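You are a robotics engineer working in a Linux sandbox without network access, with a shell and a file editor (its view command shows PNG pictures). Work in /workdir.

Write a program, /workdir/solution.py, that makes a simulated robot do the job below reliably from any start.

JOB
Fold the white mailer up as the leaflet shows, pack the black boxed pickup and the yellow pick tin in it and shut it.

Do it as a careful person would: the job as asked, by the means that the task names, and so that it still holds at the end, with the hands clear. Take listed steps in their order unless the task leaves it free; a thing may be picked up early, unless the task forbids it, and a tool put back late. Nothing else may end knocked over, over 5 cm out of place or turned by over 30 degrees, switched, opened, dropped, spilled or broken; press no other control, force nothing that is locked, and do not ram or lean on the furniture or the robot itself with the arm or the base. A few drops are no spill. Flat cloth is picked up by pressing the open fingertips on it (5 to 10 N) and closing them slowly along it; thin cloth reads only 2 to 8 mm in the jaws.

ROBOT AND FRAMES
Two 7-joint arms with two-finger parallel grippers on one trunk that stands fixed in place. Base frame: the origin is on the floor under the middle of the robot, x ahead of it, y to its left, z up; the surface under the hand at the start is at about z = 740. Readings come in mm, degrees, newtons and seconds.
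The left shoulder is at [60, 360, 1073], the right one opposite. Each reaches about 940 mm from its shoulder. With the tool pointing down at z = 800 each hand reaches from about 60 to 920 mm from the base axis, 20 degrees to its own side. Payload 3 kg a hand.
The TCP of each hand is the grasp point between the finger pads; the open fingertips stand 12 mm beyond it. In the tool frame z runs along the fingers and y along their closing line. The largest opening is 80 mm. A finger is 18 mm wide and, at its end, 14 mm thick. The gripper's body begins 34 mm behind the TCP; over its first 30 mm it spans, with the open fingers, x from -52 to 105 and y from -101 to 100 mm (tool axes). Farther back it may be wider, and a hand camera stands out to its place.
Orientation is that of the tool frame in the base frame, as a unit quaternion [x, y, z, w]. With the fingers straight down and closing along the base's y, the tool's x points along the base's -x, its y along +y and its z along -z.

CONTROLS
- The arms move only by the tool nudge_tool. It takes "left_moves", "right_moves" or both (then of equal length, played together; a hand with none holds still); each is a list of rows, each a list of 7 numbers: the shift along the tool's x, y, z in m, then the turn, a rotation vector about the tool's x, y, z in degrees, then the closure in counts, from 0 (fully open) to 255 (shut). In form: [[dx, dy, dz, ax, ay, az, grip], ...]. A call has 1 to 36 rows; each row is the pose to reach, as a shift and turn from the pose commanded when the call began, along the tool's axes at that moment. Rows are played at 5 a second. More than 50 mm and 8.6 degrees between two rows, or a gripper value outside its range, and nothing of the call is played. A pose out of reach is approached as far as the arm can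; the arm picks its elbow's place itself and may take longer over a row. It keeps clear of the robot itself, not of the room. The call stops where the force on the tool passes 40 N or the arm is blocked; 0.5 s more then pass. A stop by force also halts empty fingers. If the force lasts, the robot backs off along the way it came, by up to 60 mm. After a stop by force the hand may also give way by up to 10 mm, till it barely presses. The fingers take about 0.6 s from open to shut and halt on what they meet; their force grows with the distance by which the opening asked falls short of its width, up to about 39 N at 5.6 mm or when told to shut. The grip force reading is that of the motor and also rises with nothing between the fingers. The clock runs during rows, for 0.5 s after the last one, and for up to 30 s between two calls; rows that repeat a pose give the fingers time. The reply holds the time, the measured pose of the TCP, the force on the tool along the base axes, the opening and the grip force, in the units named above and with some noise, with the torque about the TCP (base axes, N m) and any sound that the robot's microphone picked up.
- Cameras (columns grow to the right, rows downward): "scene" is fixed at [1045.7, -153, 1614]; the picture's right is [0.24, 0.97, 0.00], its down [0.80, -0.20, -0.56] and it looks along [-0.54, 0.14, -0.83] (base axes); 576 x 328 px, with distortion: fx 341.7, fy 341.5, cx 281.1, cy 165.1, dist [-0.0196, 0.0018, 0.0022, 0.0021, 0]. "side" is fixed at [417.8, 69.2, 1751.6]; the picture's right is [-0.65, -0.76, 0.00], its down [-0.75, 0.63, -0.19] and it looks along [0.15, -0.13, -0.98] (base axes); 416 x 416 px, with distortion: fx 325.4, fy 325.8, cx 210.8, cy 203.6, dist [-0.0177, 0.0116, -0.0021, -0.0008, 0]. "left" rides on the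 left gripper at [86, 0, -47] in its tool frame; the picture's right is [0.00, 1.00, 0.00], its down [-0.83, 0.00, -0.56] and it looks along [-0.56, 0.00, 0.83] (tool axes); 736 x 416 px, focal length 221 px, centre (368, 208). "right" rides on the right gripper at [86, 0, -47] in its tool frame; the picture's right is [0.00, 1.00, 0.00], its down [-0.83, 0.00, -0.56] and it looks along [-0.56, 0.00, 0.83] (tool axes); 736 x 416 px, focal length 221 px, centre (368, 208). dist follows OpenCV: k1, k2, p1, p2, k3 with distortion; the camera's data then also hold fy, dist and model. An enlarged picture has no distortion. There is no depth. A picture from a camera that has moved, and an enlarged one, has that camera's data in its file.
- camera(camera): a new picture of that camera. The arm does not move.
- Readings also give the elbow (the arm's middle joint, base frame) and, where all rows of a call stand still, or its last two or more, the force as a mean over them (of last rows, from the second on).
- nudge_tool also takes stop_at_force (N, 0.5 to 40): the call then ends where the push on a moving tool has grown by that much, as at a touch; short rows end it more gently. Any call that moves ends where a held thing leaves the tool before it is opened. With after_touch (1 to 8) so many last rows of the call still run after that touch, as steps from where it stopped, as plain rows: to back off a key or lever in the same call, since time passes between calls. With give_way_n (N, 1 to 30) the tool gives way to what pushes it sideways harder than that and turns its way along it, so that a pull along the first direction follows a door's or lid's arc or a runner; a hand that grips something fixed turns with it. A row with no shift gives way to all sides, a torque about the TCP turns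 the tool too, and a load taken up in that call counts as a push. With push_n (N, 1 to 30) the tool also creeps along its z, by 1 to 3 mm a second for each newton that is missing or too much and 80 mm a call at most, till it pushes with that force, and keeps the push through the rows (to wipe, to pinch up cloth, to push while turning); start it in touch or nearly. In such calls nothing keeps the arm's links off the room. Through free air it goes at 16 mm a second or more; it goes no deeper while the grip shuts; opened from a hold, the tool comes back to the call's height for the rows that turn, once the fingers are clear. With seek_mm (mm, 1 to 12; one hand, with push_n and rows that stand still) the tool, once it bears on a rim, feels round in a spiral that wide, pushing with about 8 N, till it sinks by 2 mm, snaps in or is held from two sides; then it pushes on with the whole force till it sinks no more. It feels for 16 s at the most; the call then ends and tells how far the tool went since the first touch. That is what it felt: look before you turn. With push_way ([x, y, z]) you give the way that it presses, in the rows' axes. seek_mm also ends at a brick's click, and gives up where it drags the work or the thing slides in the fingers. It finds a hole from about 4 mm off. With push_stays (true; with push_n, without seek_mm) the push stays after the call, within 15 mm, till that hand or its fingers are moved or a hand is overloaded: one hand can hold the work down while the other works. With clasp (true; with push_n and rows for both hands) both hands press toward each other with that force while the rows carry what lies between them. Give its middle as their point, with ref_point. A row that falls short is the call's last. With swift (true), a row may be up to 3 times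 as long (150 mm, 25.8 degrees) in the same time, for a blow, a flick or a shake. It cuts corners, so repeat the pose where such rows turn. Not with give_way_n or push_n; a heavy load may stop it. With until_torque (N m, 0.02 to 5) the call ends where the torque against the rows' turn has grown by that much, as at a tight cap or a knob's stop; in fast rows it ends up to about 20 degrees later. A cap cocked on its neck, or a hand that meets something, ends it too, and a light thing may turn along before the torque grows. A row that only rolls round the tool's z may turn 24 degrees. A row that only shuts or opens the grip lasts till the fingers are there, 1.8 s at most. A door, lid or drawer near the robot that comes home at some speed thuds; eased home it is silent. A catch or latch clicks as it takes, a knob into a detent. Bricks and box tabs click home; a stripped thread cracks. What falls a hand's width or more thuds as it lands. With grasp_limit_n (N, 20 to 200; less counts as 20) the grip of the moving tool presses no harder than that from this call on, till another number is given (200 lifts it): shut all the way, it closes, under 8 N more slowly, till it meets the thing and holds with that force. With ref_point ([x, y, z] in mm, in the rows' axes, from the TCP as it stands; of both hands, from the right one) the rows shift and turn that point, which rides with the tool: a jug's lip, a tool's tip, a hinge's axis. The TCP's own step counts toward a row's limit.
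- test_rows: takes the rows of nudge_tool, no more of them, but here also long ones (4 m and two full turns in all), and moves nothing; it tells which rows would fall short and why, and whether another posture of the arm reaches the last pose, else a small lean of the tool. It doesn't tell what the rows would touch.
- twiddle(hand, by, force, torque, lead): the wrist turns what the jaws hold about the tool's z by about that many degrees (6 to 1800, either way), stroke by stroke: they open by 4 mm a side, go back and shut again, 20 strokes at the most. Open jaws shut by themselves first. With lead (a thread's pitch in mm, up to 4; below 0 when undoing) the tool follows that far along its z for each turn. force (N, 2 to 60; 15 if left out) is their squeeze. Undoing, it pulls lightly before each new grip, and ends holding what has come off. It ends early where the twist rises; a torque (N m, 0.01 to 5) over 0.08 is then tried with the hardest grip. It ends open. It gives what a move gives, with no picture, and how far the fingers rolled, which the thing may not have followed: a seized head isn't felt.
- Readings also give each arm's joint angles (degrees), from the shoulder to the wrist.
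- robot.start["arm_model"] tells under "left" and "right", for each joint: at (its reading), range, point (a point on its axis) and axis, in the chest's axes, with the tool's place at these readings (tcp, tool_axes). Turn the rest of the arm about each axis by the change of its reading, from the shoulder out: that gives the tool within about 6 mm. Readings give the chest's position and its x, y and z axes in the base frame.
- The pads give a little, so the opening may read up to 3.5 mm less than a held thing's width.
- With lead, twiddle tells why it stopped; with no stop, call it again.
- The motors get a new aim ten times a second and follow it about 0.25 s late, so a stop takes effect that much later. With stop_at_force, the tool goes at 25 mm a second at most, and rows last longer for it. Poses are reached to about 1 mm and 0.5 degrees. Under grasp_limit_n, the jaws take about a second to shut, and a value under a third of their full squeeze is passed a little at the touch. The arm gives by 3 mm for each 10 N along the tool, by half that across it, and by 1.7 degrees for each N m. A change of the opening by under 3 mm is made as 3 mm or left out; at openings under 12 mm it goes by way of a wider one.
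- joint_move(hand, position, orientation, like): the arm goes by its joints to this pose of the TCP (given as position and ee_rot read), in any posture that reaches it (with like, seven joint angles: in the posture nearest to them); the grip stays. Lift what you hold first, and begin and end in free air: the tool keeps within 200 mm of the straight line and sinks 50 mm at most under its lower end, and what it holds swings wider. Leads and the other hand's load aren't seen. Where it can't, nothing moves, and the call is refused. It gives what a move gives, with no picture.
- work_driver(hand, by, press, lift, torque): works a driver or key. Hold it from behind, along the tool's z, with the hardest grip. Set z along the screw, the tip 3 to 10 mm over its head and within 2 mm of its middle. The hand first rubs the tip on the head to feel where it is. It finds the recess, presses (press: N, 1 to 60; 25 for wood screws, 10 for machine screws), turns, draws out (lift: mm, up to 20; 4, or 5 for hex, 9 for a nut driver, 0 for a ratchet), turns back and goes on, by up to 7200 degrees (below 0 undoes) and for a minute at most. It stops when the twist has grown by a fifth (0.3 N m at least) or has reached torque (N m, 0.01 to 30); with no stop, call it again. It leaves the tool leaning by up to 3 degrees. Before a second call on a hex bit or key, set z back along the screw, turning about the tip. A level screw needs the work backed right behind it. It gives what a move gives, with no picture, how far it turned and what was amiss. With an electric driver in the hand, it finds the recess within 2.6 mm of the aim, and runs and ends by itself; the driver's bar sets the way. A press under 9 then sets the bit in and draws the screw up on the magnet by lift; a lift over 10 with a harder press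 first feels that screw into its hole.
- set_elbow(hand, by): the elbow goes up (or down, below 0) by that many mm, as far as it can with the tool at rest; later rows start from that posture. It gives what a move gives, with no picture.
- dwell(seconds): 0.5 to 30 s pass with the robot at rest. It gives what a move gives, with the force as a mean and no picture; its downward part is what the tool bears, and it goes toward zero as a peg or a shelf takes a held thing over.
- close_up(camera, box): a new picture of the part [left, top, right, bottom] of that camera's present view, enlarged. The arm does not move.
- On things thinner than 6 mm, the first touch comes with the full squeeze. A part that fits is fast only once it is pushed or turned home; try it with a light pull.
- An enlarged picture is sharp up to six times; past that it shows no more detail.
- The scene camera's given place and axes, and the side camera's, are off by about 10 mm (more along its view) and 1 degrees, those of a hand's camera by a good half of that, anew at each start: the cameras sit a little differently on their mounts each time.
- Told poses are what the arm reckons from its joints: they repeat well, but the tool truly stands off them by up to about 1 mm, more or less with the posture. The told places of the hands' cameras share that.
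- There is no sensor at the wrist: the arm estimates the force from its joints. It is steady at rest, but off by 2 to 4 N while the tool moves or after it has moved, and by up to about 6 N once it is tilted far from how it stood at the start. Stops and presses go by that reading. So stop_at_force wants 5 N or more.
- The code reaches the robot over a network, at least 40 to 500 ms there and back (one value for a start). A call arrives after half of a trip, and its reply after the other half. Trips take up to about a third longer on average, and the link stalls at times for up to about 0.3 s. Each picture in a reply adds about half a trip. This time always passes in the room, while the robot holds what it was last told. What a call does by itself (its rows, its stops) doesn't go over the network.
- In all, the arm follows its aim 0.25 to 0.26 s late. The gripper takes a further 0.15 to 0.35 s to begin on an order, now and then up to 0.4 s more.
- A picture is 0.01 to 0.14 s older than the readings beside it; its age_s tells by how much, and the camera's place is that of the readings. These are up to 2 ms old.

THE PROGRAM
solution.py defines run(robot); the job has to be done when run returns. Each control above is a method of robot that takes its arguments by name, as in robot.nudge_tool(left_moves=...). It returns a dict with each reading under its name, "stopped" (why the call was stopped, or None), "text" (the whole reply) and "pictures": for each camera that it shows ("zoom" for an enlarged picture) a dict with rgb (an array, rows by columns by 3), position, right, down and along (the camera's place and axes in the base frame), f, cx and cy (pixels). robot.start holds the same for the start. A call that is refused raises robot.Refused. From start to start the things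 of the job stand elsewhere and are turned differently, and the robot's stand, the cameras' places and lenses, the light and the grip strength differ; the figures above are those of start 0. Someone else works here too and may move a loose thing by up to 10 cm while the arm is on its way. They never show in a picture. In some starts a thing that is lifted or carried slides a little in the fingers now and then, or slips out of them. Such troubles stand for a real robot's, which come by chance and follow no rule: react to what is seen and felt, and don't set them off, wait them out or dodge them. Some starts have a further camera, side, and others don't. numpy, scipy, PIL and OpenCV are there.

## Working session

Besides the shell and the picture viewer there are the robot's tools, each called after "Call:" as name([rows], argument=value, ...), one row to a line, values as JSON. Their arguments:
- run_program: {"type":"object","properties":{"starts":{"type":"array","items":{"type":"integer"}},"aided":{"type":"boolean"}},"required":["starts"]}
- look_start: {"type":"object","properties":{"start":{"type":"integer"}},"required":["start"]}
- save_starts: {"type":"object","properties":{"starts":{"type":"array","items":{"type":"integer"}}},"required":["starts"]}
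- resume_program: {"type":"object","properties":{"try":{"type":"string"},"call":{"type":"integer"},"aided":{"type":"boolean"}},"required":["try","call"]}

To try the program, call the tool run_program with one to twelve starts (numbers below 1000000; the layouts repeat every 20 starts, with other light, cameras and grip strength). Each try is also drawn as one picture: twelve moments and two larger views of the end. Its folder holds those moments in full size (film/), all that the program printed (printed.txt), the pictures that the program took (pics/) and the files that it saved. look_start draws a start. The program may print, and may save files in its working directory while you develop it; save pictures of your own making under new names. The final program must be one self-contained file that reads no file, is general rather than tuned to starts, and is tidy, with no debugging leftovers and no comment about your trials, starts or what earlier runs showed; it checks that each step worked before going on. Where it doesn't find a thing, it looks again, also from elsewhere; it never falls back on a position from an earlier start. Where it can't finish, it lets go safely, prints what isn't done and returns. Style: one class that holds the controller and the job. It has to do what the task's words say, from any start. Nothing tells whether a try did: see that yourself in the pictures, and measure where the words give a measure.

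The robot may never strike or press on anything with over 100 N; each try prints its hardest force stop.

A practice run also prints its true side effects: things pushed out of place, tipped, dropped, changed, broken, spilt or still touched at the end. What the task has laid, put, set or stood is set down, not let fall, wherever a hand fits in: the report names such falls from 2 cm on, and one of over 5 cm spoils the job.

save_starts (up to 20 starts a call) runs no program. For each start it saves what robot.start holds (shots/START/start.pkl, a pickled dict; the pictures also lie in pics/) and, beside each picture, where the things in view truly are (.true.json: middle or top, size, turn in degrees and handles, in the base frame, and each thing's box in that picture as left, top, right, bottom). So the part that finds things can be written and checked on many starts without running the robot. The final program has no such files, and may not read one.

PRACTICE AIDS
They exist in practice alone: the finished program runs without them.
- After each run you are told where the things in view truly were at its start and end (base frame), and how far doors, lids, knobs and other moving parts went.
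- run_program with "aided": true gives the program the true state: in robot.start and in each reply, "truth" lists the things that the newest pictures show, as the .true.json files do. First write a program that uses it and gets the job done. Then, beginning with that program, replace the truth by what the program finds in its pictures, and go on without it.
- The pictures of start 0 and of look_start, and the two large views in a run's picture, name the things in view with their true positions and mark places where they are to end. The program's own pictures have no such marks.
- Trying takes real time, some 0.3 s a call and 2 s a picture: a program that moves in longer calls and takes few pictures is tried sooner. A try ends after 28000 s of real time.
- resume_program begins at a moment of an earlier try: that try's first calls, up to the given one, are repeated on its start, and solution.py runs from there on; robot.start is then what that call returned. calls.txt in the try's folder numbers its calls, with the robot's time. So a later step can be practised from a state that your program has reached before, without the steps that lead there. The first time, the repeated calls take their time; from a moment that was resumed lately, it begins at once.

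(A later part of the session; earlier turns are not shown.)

```bash
cd /workdir && ls && wc -l src/*.py dev/*.py
```

```text
__pycache__
dev
pics
runs
shots
solution.py
src
start0
summ.py
   364 src/a_geometry.py
   224 src/b_vision.py
   289 src/c_control.py
   144 src/d_look.py
   542 src/e_job.py
   110 dev/aid.py
   159 dev/base.py
    11 dev/cam.py
    33 dev/dry.py
    12 dev/drysum.py
    38 dev/feas.py
    18 dev/fitk.py
    29 dev/glitch.py
    31 dev/keep.py
    23 dev/keep2.py
    17 dev/kin.py
   320 dev/lib.py
    23 dev/nulls.py
   271 dev/ops.py
    23 dev/rect.py
    12 dev/room.py
    19 dev/vi.py
    24 dev/vl.py
    11 dev/vo.py
    17 dev/vt.py
  2764 total
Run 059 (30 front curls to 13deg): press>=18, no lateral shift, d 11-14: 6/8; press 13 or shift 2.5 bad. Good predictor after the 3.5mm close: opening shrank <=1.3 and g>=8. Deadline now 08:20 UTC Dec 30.
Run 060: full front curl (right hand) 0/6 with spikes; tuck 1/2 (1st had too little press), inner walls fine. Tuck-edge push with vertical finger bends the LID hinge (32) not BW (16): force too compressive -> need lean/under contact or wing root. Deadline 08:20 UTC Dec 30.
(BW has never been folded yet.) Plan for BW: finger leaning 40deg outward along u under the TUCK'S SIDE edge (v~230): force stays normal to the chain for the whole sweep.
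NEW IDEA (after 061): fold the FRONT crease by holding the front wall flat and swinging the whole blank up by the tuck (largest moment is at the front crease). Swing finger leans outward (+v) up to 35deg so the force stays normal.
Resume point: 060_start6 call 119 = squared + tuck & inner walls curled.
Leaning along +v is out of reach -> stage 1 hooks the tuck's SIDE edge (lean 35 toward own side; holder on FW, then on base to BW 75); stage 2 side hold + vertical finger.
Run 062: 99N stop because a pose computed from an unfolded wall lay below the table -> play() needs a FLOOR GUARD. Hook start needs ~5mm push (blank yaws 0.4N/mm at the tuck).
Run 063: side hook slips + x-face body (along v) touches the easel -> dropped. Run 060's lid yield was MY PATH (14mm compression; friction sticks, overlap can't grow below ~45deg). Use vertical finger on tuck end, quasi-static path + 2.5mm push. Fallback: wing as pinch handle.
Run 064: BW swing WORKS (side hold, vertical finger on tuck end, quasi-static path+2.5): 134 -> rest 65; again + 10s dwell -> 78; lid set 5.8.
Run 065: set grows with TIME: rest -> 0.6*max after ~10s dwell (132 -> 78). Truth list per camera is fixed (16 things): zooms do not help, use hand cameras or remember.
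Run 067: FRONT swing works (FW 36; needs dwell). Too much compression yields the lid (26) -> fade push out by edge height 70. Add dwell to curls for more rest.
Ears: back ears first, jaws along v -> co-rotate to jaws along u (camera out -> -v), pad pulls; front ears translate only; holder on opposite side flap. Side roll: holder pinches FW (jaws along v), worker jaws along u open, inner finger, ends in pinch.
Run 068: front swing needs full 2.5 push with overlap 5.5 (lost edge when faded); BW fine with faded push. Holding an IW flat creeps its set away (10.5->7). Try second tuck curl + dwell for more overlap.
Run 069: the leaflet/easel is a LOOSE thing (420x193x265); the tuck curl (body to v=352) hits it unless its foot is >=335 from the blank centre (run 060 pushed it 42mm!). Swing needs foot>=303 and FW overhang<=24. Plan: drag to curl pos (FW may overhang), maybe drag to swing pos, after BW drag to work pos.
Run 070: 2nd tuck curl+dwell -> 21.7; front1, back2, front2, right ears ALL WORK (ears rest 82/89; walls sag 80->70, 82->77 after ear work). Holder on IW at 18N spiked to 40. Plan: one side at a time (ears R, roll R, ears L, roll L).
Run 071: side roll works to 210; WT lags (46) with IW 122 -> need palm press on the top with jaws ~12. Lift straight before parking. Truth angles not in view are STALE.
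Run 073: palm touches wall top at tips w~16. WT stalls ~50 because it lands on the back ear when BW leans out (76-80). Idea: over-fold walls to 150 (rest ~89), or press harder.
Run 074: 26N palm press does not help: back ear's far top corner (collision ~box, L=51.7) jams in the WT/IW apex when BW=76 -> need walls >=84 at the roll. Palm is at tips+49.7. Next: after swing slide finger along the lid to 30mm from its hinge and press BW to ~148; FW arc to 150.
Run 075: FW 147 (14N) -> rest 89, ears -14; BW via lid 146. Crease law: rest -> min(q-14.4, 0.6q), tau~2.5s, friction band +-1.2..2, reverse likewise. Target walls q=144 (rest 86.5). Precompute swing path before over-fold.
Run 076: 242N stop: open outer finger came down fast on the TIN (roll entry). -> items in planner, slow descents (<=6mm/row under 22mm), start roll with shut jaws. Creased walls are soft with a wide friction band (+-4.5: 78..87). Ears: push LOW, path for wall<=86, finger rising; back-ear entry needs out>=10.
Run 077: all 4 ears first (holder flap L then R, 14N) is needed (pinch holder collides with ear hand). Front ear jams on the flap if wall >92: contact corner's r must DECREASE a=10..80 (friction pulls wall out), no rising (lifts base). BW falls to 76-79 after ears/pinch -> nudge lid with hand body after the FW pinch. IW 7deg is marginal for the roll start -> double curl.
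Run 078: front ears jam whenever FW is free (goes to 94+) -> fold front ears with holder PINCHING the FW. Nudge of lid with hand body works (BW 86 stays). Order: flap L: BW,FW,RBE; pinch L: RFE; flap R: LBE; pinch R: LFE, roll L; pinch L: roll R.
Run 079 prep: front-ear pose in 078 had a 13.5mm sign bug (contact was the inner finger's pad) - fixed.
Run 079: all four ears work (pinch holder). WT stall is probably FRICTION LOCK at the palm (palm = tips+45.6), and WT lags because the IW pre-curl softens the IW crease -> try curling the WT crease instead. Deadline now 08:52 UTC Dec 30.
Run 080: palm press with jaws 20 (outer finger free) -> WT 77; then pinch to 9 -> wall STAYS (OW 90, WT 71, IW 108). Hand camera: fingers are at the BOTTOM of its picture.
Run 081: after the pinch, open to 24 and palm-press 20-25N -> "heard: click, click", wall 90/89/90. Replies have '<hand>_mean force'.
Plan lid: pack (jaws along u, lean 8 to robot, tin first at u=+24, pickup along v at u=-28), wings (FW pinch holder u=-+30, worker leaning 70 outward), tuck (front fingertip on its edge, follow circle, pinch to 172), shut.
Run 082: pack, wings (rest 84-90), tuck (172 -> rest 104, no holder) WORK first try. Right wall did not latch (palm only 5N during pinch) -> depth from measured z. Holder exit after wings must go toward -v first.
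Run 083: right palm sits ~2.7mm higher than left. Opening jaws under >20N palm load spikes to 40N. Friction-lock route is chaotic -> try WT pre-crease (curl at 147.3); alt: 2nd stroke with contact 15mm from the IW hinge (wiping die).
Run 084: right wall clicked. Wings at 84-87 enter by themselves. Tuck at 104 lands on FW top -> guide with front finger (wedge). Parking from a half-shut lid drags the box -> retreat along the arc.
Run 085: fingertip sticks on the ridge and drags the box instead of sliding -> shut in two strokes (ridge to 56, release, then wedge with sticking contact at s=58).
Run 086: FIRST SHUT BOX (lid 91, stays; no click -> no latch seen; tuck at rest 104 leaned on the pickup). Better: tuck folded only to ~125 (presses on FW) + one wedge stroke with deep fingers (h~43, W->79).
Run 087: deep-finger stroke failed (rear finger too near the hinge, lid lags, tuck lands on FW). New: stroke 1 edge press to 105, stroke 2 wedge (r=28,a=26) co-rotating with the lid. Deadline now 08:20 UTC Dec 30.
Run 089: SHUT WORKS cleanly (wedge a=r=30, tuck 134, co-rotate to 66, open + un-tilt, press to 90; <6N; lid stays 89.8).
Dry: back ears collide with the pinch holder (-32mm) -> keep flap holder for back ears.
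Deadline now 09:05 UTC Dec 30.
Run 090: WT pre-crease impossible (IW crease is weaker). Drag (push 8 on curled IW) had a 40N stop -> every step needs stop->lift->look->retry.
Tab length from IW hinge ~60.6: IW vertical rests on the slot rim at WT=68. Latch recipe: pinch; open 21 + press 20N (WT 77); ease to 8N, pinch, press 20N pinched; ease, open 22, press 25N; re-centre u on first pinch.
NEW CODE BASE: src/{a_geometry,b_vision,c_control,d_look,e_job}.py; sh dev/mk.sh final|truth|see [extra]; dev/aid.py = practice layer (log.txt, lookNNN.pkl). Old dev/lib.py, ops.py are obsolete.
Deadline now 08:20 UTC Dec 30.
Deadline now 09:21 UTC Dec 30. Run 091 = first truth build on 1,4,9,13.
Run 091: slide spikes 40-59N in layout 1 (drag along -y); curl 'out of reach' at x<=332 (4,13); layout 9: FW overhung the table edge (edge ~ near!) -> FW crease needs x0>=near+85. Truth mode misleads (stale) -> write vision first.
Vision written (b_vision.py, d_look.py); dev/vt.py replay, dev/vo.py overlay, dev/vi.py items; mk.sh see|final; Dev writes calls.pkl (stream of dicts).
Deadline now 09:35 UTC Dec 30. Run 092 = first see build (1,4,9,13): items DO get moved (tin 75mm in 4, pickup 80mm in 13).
```

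```bash
cd /workdir && cat src/a_geometry.py
```

```text
"""Fold the white mailer, pack the boxed pickup and the pick tin in it, and shut it.

Every step follows one pattern: look, work, let go, look again, and repeat the
work if the pictures do not show its result.  Looking fits a hinged model of the
mailer to the pictures of the two hand cameras.

Lengths are in mm, angles in degrees and forces in N.  The box frame has its
origin on the table under the middle of the mailer's base, u to the robot's
right, v toward the lid and w up.  A pose is (position, rotation, jaw opening).
"""
from functools import lru_cache, partial

import cv2
import numpy as np
from numpy import interp
from scipy.spatial.transform import Rotation

HANDS = ("left", "right")
OTHER = {"left": "right", "right": "left"}
SIDE = {"left": -1, "right": 1}
UP = np.array([0.0, 0.0, 1.0])
TABLE = 740.0
CARD = 2.7
PICKUP, TIN = "pickup", "pick tin"
ITEM_SIZE = {PICKUP: (88, 40, 18), TIN: (49, 49, 16)}


# ---------------------------------------------------------------- geometry

def vec(x, y, z=0):
    return np.array([x, y, z], float)


def unit(v):
    return v / np.linalg.norm(v, axis=-1, keepdims=True)


def cross(a, b):
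    return vec(a[1] * b[2] - a[2] * b[1], a[2] * b[0] - a[0] * b[2], a[0] * b[1] - a[1] * b[0])


def sin(angle):
    return np.sin(np.radians(angle))


def cos(angle):
    return np.cos(np.radians(angle))


def turn(axis, angle):
    return cv2.Rodrigues(axis * np.radians(angle))[0]


def rotvec(rotation):
    return Rotation.from_matrix(rotation).as_rotvec(degrees=True)


def lean(toward, angle):
    """The rotation that tips the vertical toward a level unit vector."""
    return turn(cross(UP, toward), angle)


def downward(x_axis):
    """The tool's rotation with the fingers down and the camera toward x_axis."""
    return np.column_stack([x_axis, cross(-UP, x_axis), -UP])


def blend(a, b, fractions):
    """Positions and rotations at fractions of the way from pose a to pose b."""
    change = rotvec(a[1].T @ b[1])
    return [(a[0] + (b[0] - a[0]) * f, a[1] @ turn(change, f)) for f in fractions]


def fractions(a, b, step, turn_step):
    """Even fractions that cut the way from pose a to pose b into small enough steps."""
    count = max(np.linalg.norm(b[0] - a[0]) / step, np.linalg.norm(rotvec(a[1].T @ b[1])) / turn_step)
    count = max(1, int(np.ceil(count - 1e-6)))
    return np.arange(1, count + 1) / count


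def span(start, end, step):
    """Values from start to end, both included, at most step apart."""
    return np.linspace(start, end, int(abs(end - start) / step) + 2)


def box_distance(boxes, points):
    """The least signed distance from points to boxes, given as (low, high) for x, y and z."""
    if not len(points):
        return np.inf
    return box_distances(boxes, points).min()


def box_distances(boxes, points):
    d = np.maximum(boxes[:, ::2] - points[:, None], points[:, None] - boxes[:, 1::2])
    return (np.linalg.norm(np.maximum(d, 0), axis=2) + np.minimum(d.max(2), 0)).min(1)


# ---------------------------------------------------------------- the hands

TIP = vec(0, 0, 11.6)
HALF_FINGER, FINGER = 8.7, 13.5
CAMERA = vec(86, 0, -47)
HAND_BODY = np.array([
    [-20, 20, -103, 103, -100, -34], [-32, 32, -100, 100, -112, -85], [-53, -20, -18, 18, -82, -42],
    [72, 112, -15, 15, -82, -46], [20, 72, -10, 10, -95, -70],
    [-40, 40, -40, 40, -260, -100], [-25, 25, 40, 90, -155, -115]], float)


def hand_boxes(opening):
    """The hand as boxes in the tool frame."""
    y = opening / 2
    return np.vstack([HAND_BODY, [
        [-10, 10, y, y + 22, -34, -10], [-10, 10, -y - 22, -y, -34, -10],
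        [-HALF_FINGER, HALF_FINGER, y, y + FINGER, -10, TIP[2]],
        [-HALF_FINGER, HALF_FINGER, -y - FINGER, -y, -10, TIP[2]]]])


@lru_cache(maxsize=None)
def hand_points(opening):
    """Points along the edges of the hand's boxes, for a whole number of mm of opening."""
    points = []
    for box in hand_boxes(opening):
        grid = np.meshgrid(*[span(box[2 * i], box[2 * i + 1], 18) for i in range(3)])
        grid = np.stack(grid, -1).reshape(-1, 3)
        points.append(grid[(np.isclose(grid, box[::2]) | np.isclose(grid, box[1::2])).sum(1) >= 2])
    return np.vstack(points)


def hand_height(position, rotation, opening):
    """Height of the hand's lowest point over the table."""
    return (hand_points(round(opening)) @ rotation[2]).min() + position[2] - TABLE


def leading_corner(rotation, direction):
    """The point of the shut fingertips (tool frame) that leads along a direction."""
    d = np.clip(30 * rotation.T @ direction, -1, 1)
    return TIP + vec(HALF_FINGER * d[0], FINGER * d[1])


# ---------------------------------------------------------------- the arms

JOINT_RANGE = np.array([[-164, 164], [-99, 99], [-164, 164], [6, 174], [-164, 164], [-33, 179], [-209, 119]])
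JOINT_POINTS = np.array([[0, 0, 0], [0, 0, 0], [0, 0, 316], [82.5, 0, 316], [0, 0, 700], [0, 0, 700], [-88, 0, 807]])
SHOULDER = {hand: vec(60, -360 * SIDE[hand], 1073) for hand in HANDS}
LINK_BALLS = [  # joint that carries them, first and last middle on the left arm, number, radius
    (3, (82.5, 0, 316), (0, 0, 407), 3, 60), (4, (0, 0, 407), (0, 0, 487), 3, 55),
    (4, (0, -60, 527), (0, -85, 700), 6, 45), (5, (0, 0, 700), (-88, 0, 700), 3, 52),
    (5, (-88, 0, 662), (-88, 0, 727), 2, 45), (6, (-88, 0, 757), (-88, 0, 797), 2, 45)]
BALL_MIDDLES = {hand: [(joint, np.linspace(a, b, n) * [1, -SIDE[hand], 1]) for joint, a, b, n, _ in LINK_BALLS]
                for hand in HANDS}
BALL_RADIUS = np.concatenate([[radius] * n for *_, n, radius in LINK_BALLS])
FOREARM = 12  # so many of the balls make up the forearm


def arm_frames(hand, joints):
    """Tool position and rotation, the joints' points and axes, and the links' frames."""
    rotation, shift = np.eye(3), SHOULDER[hand]
    points, axes, links = [], [], []
    for i, (point, angle) in enumerate(zip(JOINT_POINTS, joints)):
        axis = vec(0, 1) if i % 2 else SIDE[hand] * UP
        points.append(rotation @ point + shift)
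        axes.append(rotation @ axis)
        rotation = rotation @ turn(axis, angle)
        shift = points[-1] - rotation @ point
        links.append((rotation, shift))
    return rotation @ vec(-88, 0, 907) + shift, rotation, np.array(points), np.array(axes), links


def arm_shape(hand, joints):
    """Tool position and rotation, and the middles of the balls that stand for the links."""
    position, rotation, _, _, links = arm_frames(hand, joints)
    return position, rotation, np.vstack([m @ links[i][0].T + links[i][1] for i, m in BALL_MIDDLES[hand]])


def track(hand, joints, position, rotation):
    """The joint angles after a short move of the tool, with the least change as the robot does it."""
    for _ in range(3):
        tool, attitude, points, axes, _ = arm_frames(hand, joints)
        error = np.r_[(position - tool) / 1000, 0.3 * cv2.Rodrigues(rotation @ attitude.T)[0].ravel()]
        if np.abs(error).max() < 2e-4:
            break
        jacobian = np.vstack([np.cross(axes, tool - points).T / 1000, 0.3 * axes.T])
        joints = joints + np.degrees(jacobian.T @ np.linalg.solve(jacobian @ jacobian.T + 1e-5 * np.eye(6), error))
    return joints


def joint_slack(joints):
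    return np.minimum(joints - JOINT_RANGE[:, 0], JOINT_RANGE[:, 1] - joints).min()


def postures(hand, position, rotation):
    """(joint angles, the elbow's swivel outward) for the postures that reach a pose."""
    side = SIDE[hand]
    reach = position - SHOULDER[hand]
    bearing = np.degrees(np.arctan2(reach[1], reach[0]))
    heading = np.degrees(np.arctan2(-rotation[1, 0], -rotation[0, 0]))
    first = np.array([bearing * side, 20, 0, 125, 0, 35, ((bearing - heading) * side + 225) % 360 - 225])
    start, goal = arm_frames(hand, first)[:2], (position, rotation)
    for pose in blend(start, goal, fractions(start, goal, 80, 20)) + [goal]:
        first = track(hand, first, *pose)
    if np.linalg.norm(arm_frames(hand, first)[0] - position) > 2:
        return []
    found = []
    for way in (1, -1):
        joints, drift = first, vec(way, 0) @ np.eye(3, 7)
        for i in range(26):
            tool, _, points, axes, _ = arm_frames(hand, joints)
            line, elbow = unit(points[4] - points[0]), points[3] - points[0]
            above = unit(UP - line * line[2])
            swivel = np.degrees(np.arctan2(-side * elbow @ cross(above, line), elbow @ above))
            wrapped = np.r_[joints[:6], (joints[6] + 225) % 360 - 225]
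            if not -30 < swivel < 80:
                if i:
                    break
            elif joint_slack(wrapped) > 3 and all(np.abs(wrapped - other).max() > 9 for other, _ in found):
                found.append((wrapped, swivel))
            free = np.linalg.svd(np.vstack([np.cross(axes, tool - points).T / 1000, axes.T]))[2][-1]
            drift = free * np.sign(free @ drift)
            joints = track(hand, joints + 14 * drift, position, rotation)
    return found


def courses(hand, poses):
    """For each posture that can go on through all poses: its start, slack, swivel and shapes."""
    found = []
    for start, swivel in postures(hand, *poses[0][:2]):
        joints, slack, shapes = start, joint_slack(start), [arm_shape(hand, start)]
        for a, b in zip(poses, poses[1:]):
            for pose in blend(a, b, fractions(a, b, 60, 15)):
                joints = track(hand, joints, *pose)
            slack = min(slack, joint_slack(joints))
            shapes.append(arm_shape(hand, joints))
        if all(np.linalg.norm(shape[0] - pose[0]) < 2 for shape, pose in zip(shapes, poses)):
            found.append((start, slack, swivel, shapes))
    return found


def forearm_gap(a, b):
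    """The least gap between either arm's forearm and the other arm, for two arm shapes."""
    gaps = []
    for (_, _, balls), (position, rotation, others) in ((a, b), (b, a)):
        balls, radius = balls[:FOREARM], BALL_RADIUS[:FOREARM]
        gaps.append((box_distances(HAND_BODY[:5], (balls - position) @ rotation) - radius).min() + 10)
        gaps.append((np.linalg.norm(balls[:, None] - others, axis=2) - radius[:, None] - BALL_RADIUS).min())
    return min(gaps)


def hand_gap(a, b):
    """The least gap between the hands at two poses."""
    if np.linalg.norm(a[0] - b[0]) > 400:
        return np.inf
    return min(box_distance(hand_boxes(q[2]), (hand_points(round(p[2])) @ p[1].T + p[0] - q[0]) @ q[1])
               for p, q in ((a, b), (b, a)))


def course_merit(course, other_shape):
    _, slack, swivel, shapes = course
    gap = min(forearm_gap(shape, other_shape) for shape in shapes)
    return min(gap - 25, 3 * (slack - 4), 45) - 0.1 * abs(swivel - 20)


# ---------------------------------------------------------------- the mailer

def build_panels():
    """name: (parent, the crease's distance from the middle, outward direction, outline when flat)."""
    def mirror(outline, su, sv=1):
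        return [(su * u, sv * v) for u, v in outline]

    def across_u(half):
        return half + mirror(half[::-1], -1)

    def across_v(half):
        return half + mirror(half[::-1], 1, -1)

    panels = {
        "base": (None, 0, vec(0, 0), across_u([(88, -54), (88, 54)])),
        "front wall": ("base", 54, vec(0, -1), across_u([(4, -102.8), (8.7, -106.6), (10.5, -112.5),
                                                         (85.2, -112.5), (85.2, -54)])),
        "back wall": ("base", 54, vec(0, 1), across_u([(85.2, 54), (85.2, 113)])),
        "lid": ("back wall", 113, vec(0, 1), across_u([(77.4, 113), (77.4, 217)])),
        "tuck flap": ("lid", 217, vec(0, 1), across_u([(72.3, 217), (72.3, 245), (69, 257.5), (59.8, 266.7),
                                                       (47.3, 270)]))}
    ear = [(85, 57), (130.5, 57), (134.5, 61), (134.5, 96), (110, 109), (85, 111)]
    wing = [(77.4, 114), (88, 116), (100, 125), (110, 135), (126.5, 158), (126.5, 193), (77.4, 210)]
    for name, side in SIDE.items():
        for part, parent, crease, outline in (
                ("front ear", "front wall", 85, mirror(ear, 1, -1)),
                ("back ear", "back wall", 85, ear),
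                ("lid wing", "lid", 77.4, wing),
                ("outer wall", "base", 88, across_v([(88, 55.3), (147.3, 55.3)])),
                ("wall top", f"{name} outer wall", 147.3, across_v([(147.3, 51.3), (154.3, 51.3)])),
                ("inner wall", f"{name} wall top", 154.3, across_v([(154.3, 51.3), (210.7, 48.3)]))):
            panels[f"{name} {part}"] = (parent, crease, vec(side, 0), mirror(outline, side))
    return panels


PANELS = build_panels()
HINGES = list(PANELS)[1:]


def side_wall(side):
    """The three hinges of a side wall, from the base outward."""
    return [f"{side} outer wall", f"{side} wall top", f"{side} inner wall"]


def panel_frames(angles):
    """Each panel's rotation and shift from where it lies flat, in the box frame."""
    frames = {"base": (np.eye(3), np.zeros(3))}
    for name in HINGES:
        parent, crease, outward, _ = PANELS[name]
        rotation, shift = frames[parent]
        fold = turn(cross(outward, UP), angles.get(name, 0))
        pivot = crease * outward + UP * CARD / 2
        frames[name] = (rotation @ fold, shift + rotation @ (pivot - fold @ pivot))
    return frames


def sample_panels():
    """Points on the flat mailer: along the outlines (with their outward normals) and inside them."""
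    rim, normals, rim_panel, inner, inner_panel = [], [], [], [], []
    for index, (_, _, _, outline) in enumerate(PANELS.values()):
        corners = np.array(outline, np.float32)
        sense = np.sign(cv2.contourArea(corners, True))
        for a, b in zip(corners, np.roll(corners, -1, 0)):
            count = int(np.linalg.norm(b - a) / 7) + 1
            rim += [vec(*(a + (b - a) * (i + 0.5) / count), CARD / 2) for i in range(count)]
            normals += [sense * unit(vec(b[1] - a[1], a[0] - b[0]))] * count
            rim_panel += [index] * count
        low, high = corners.min(0), corners.max(0)
        for u in np.arange(low[0] + 7, high[0] - 4, 14):
            for v in np.arange(low[1] + 7, high[1] - 4, 14):
                if cv2.pointPolygonTest(corners, (float(u), float(v)), True) > 3:
                    inner.append(vec(u, v, CARD / 2))
                    inner_panel.append(index)
    return map(np.array, (rim, normals, rim_panel, inner, inner_panel))


RIM, RIM_NORMAL, RIM_PANEL, INNER, INNER_PANEL = sample_panels()


def stacked_frames(angles, origin, axes):
    """The rotations and shifts of all panels as arrays, for a box frame with this origin and these axes."""
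    rotations, shifts = map(np.array, zip(*panel_frames(angles).values()))
    return axes @ rotations, shifts @ axes.T + origin


def place(frames, points, panels):
    """Where points of the flat mailer are, given the frames of their panels."""
    return np.einsum("nij,nj->ni", frames[0][panels], points) + frames[1][panels]


def card_points(angles, origin, axes):
    return place(stacked_frames(angles, origin, axes), np.vstack([RIM, INNER]), np.r_[RIM_PANEL, INNER_PANEL])


def item_outline(name):
    """The outline of an item seen from above, about its middle."""
    length, width, _ = ITEM_SIZE[name]
    if name == TIN:
        return np.array([vec(cos(a), sin(a)) * length / 2 for a in range(0, 360, 15)])
    corners = np.array([vec(1, 1), vec(-1, 1), vec(-1, -1), vec(1, -1)]) * vec(length, width) / 2
    return np.vstack([np.linspace(a, b, 7)[1:] for a, b in zip(corners, np.roll(corners, 1, 0))])
```

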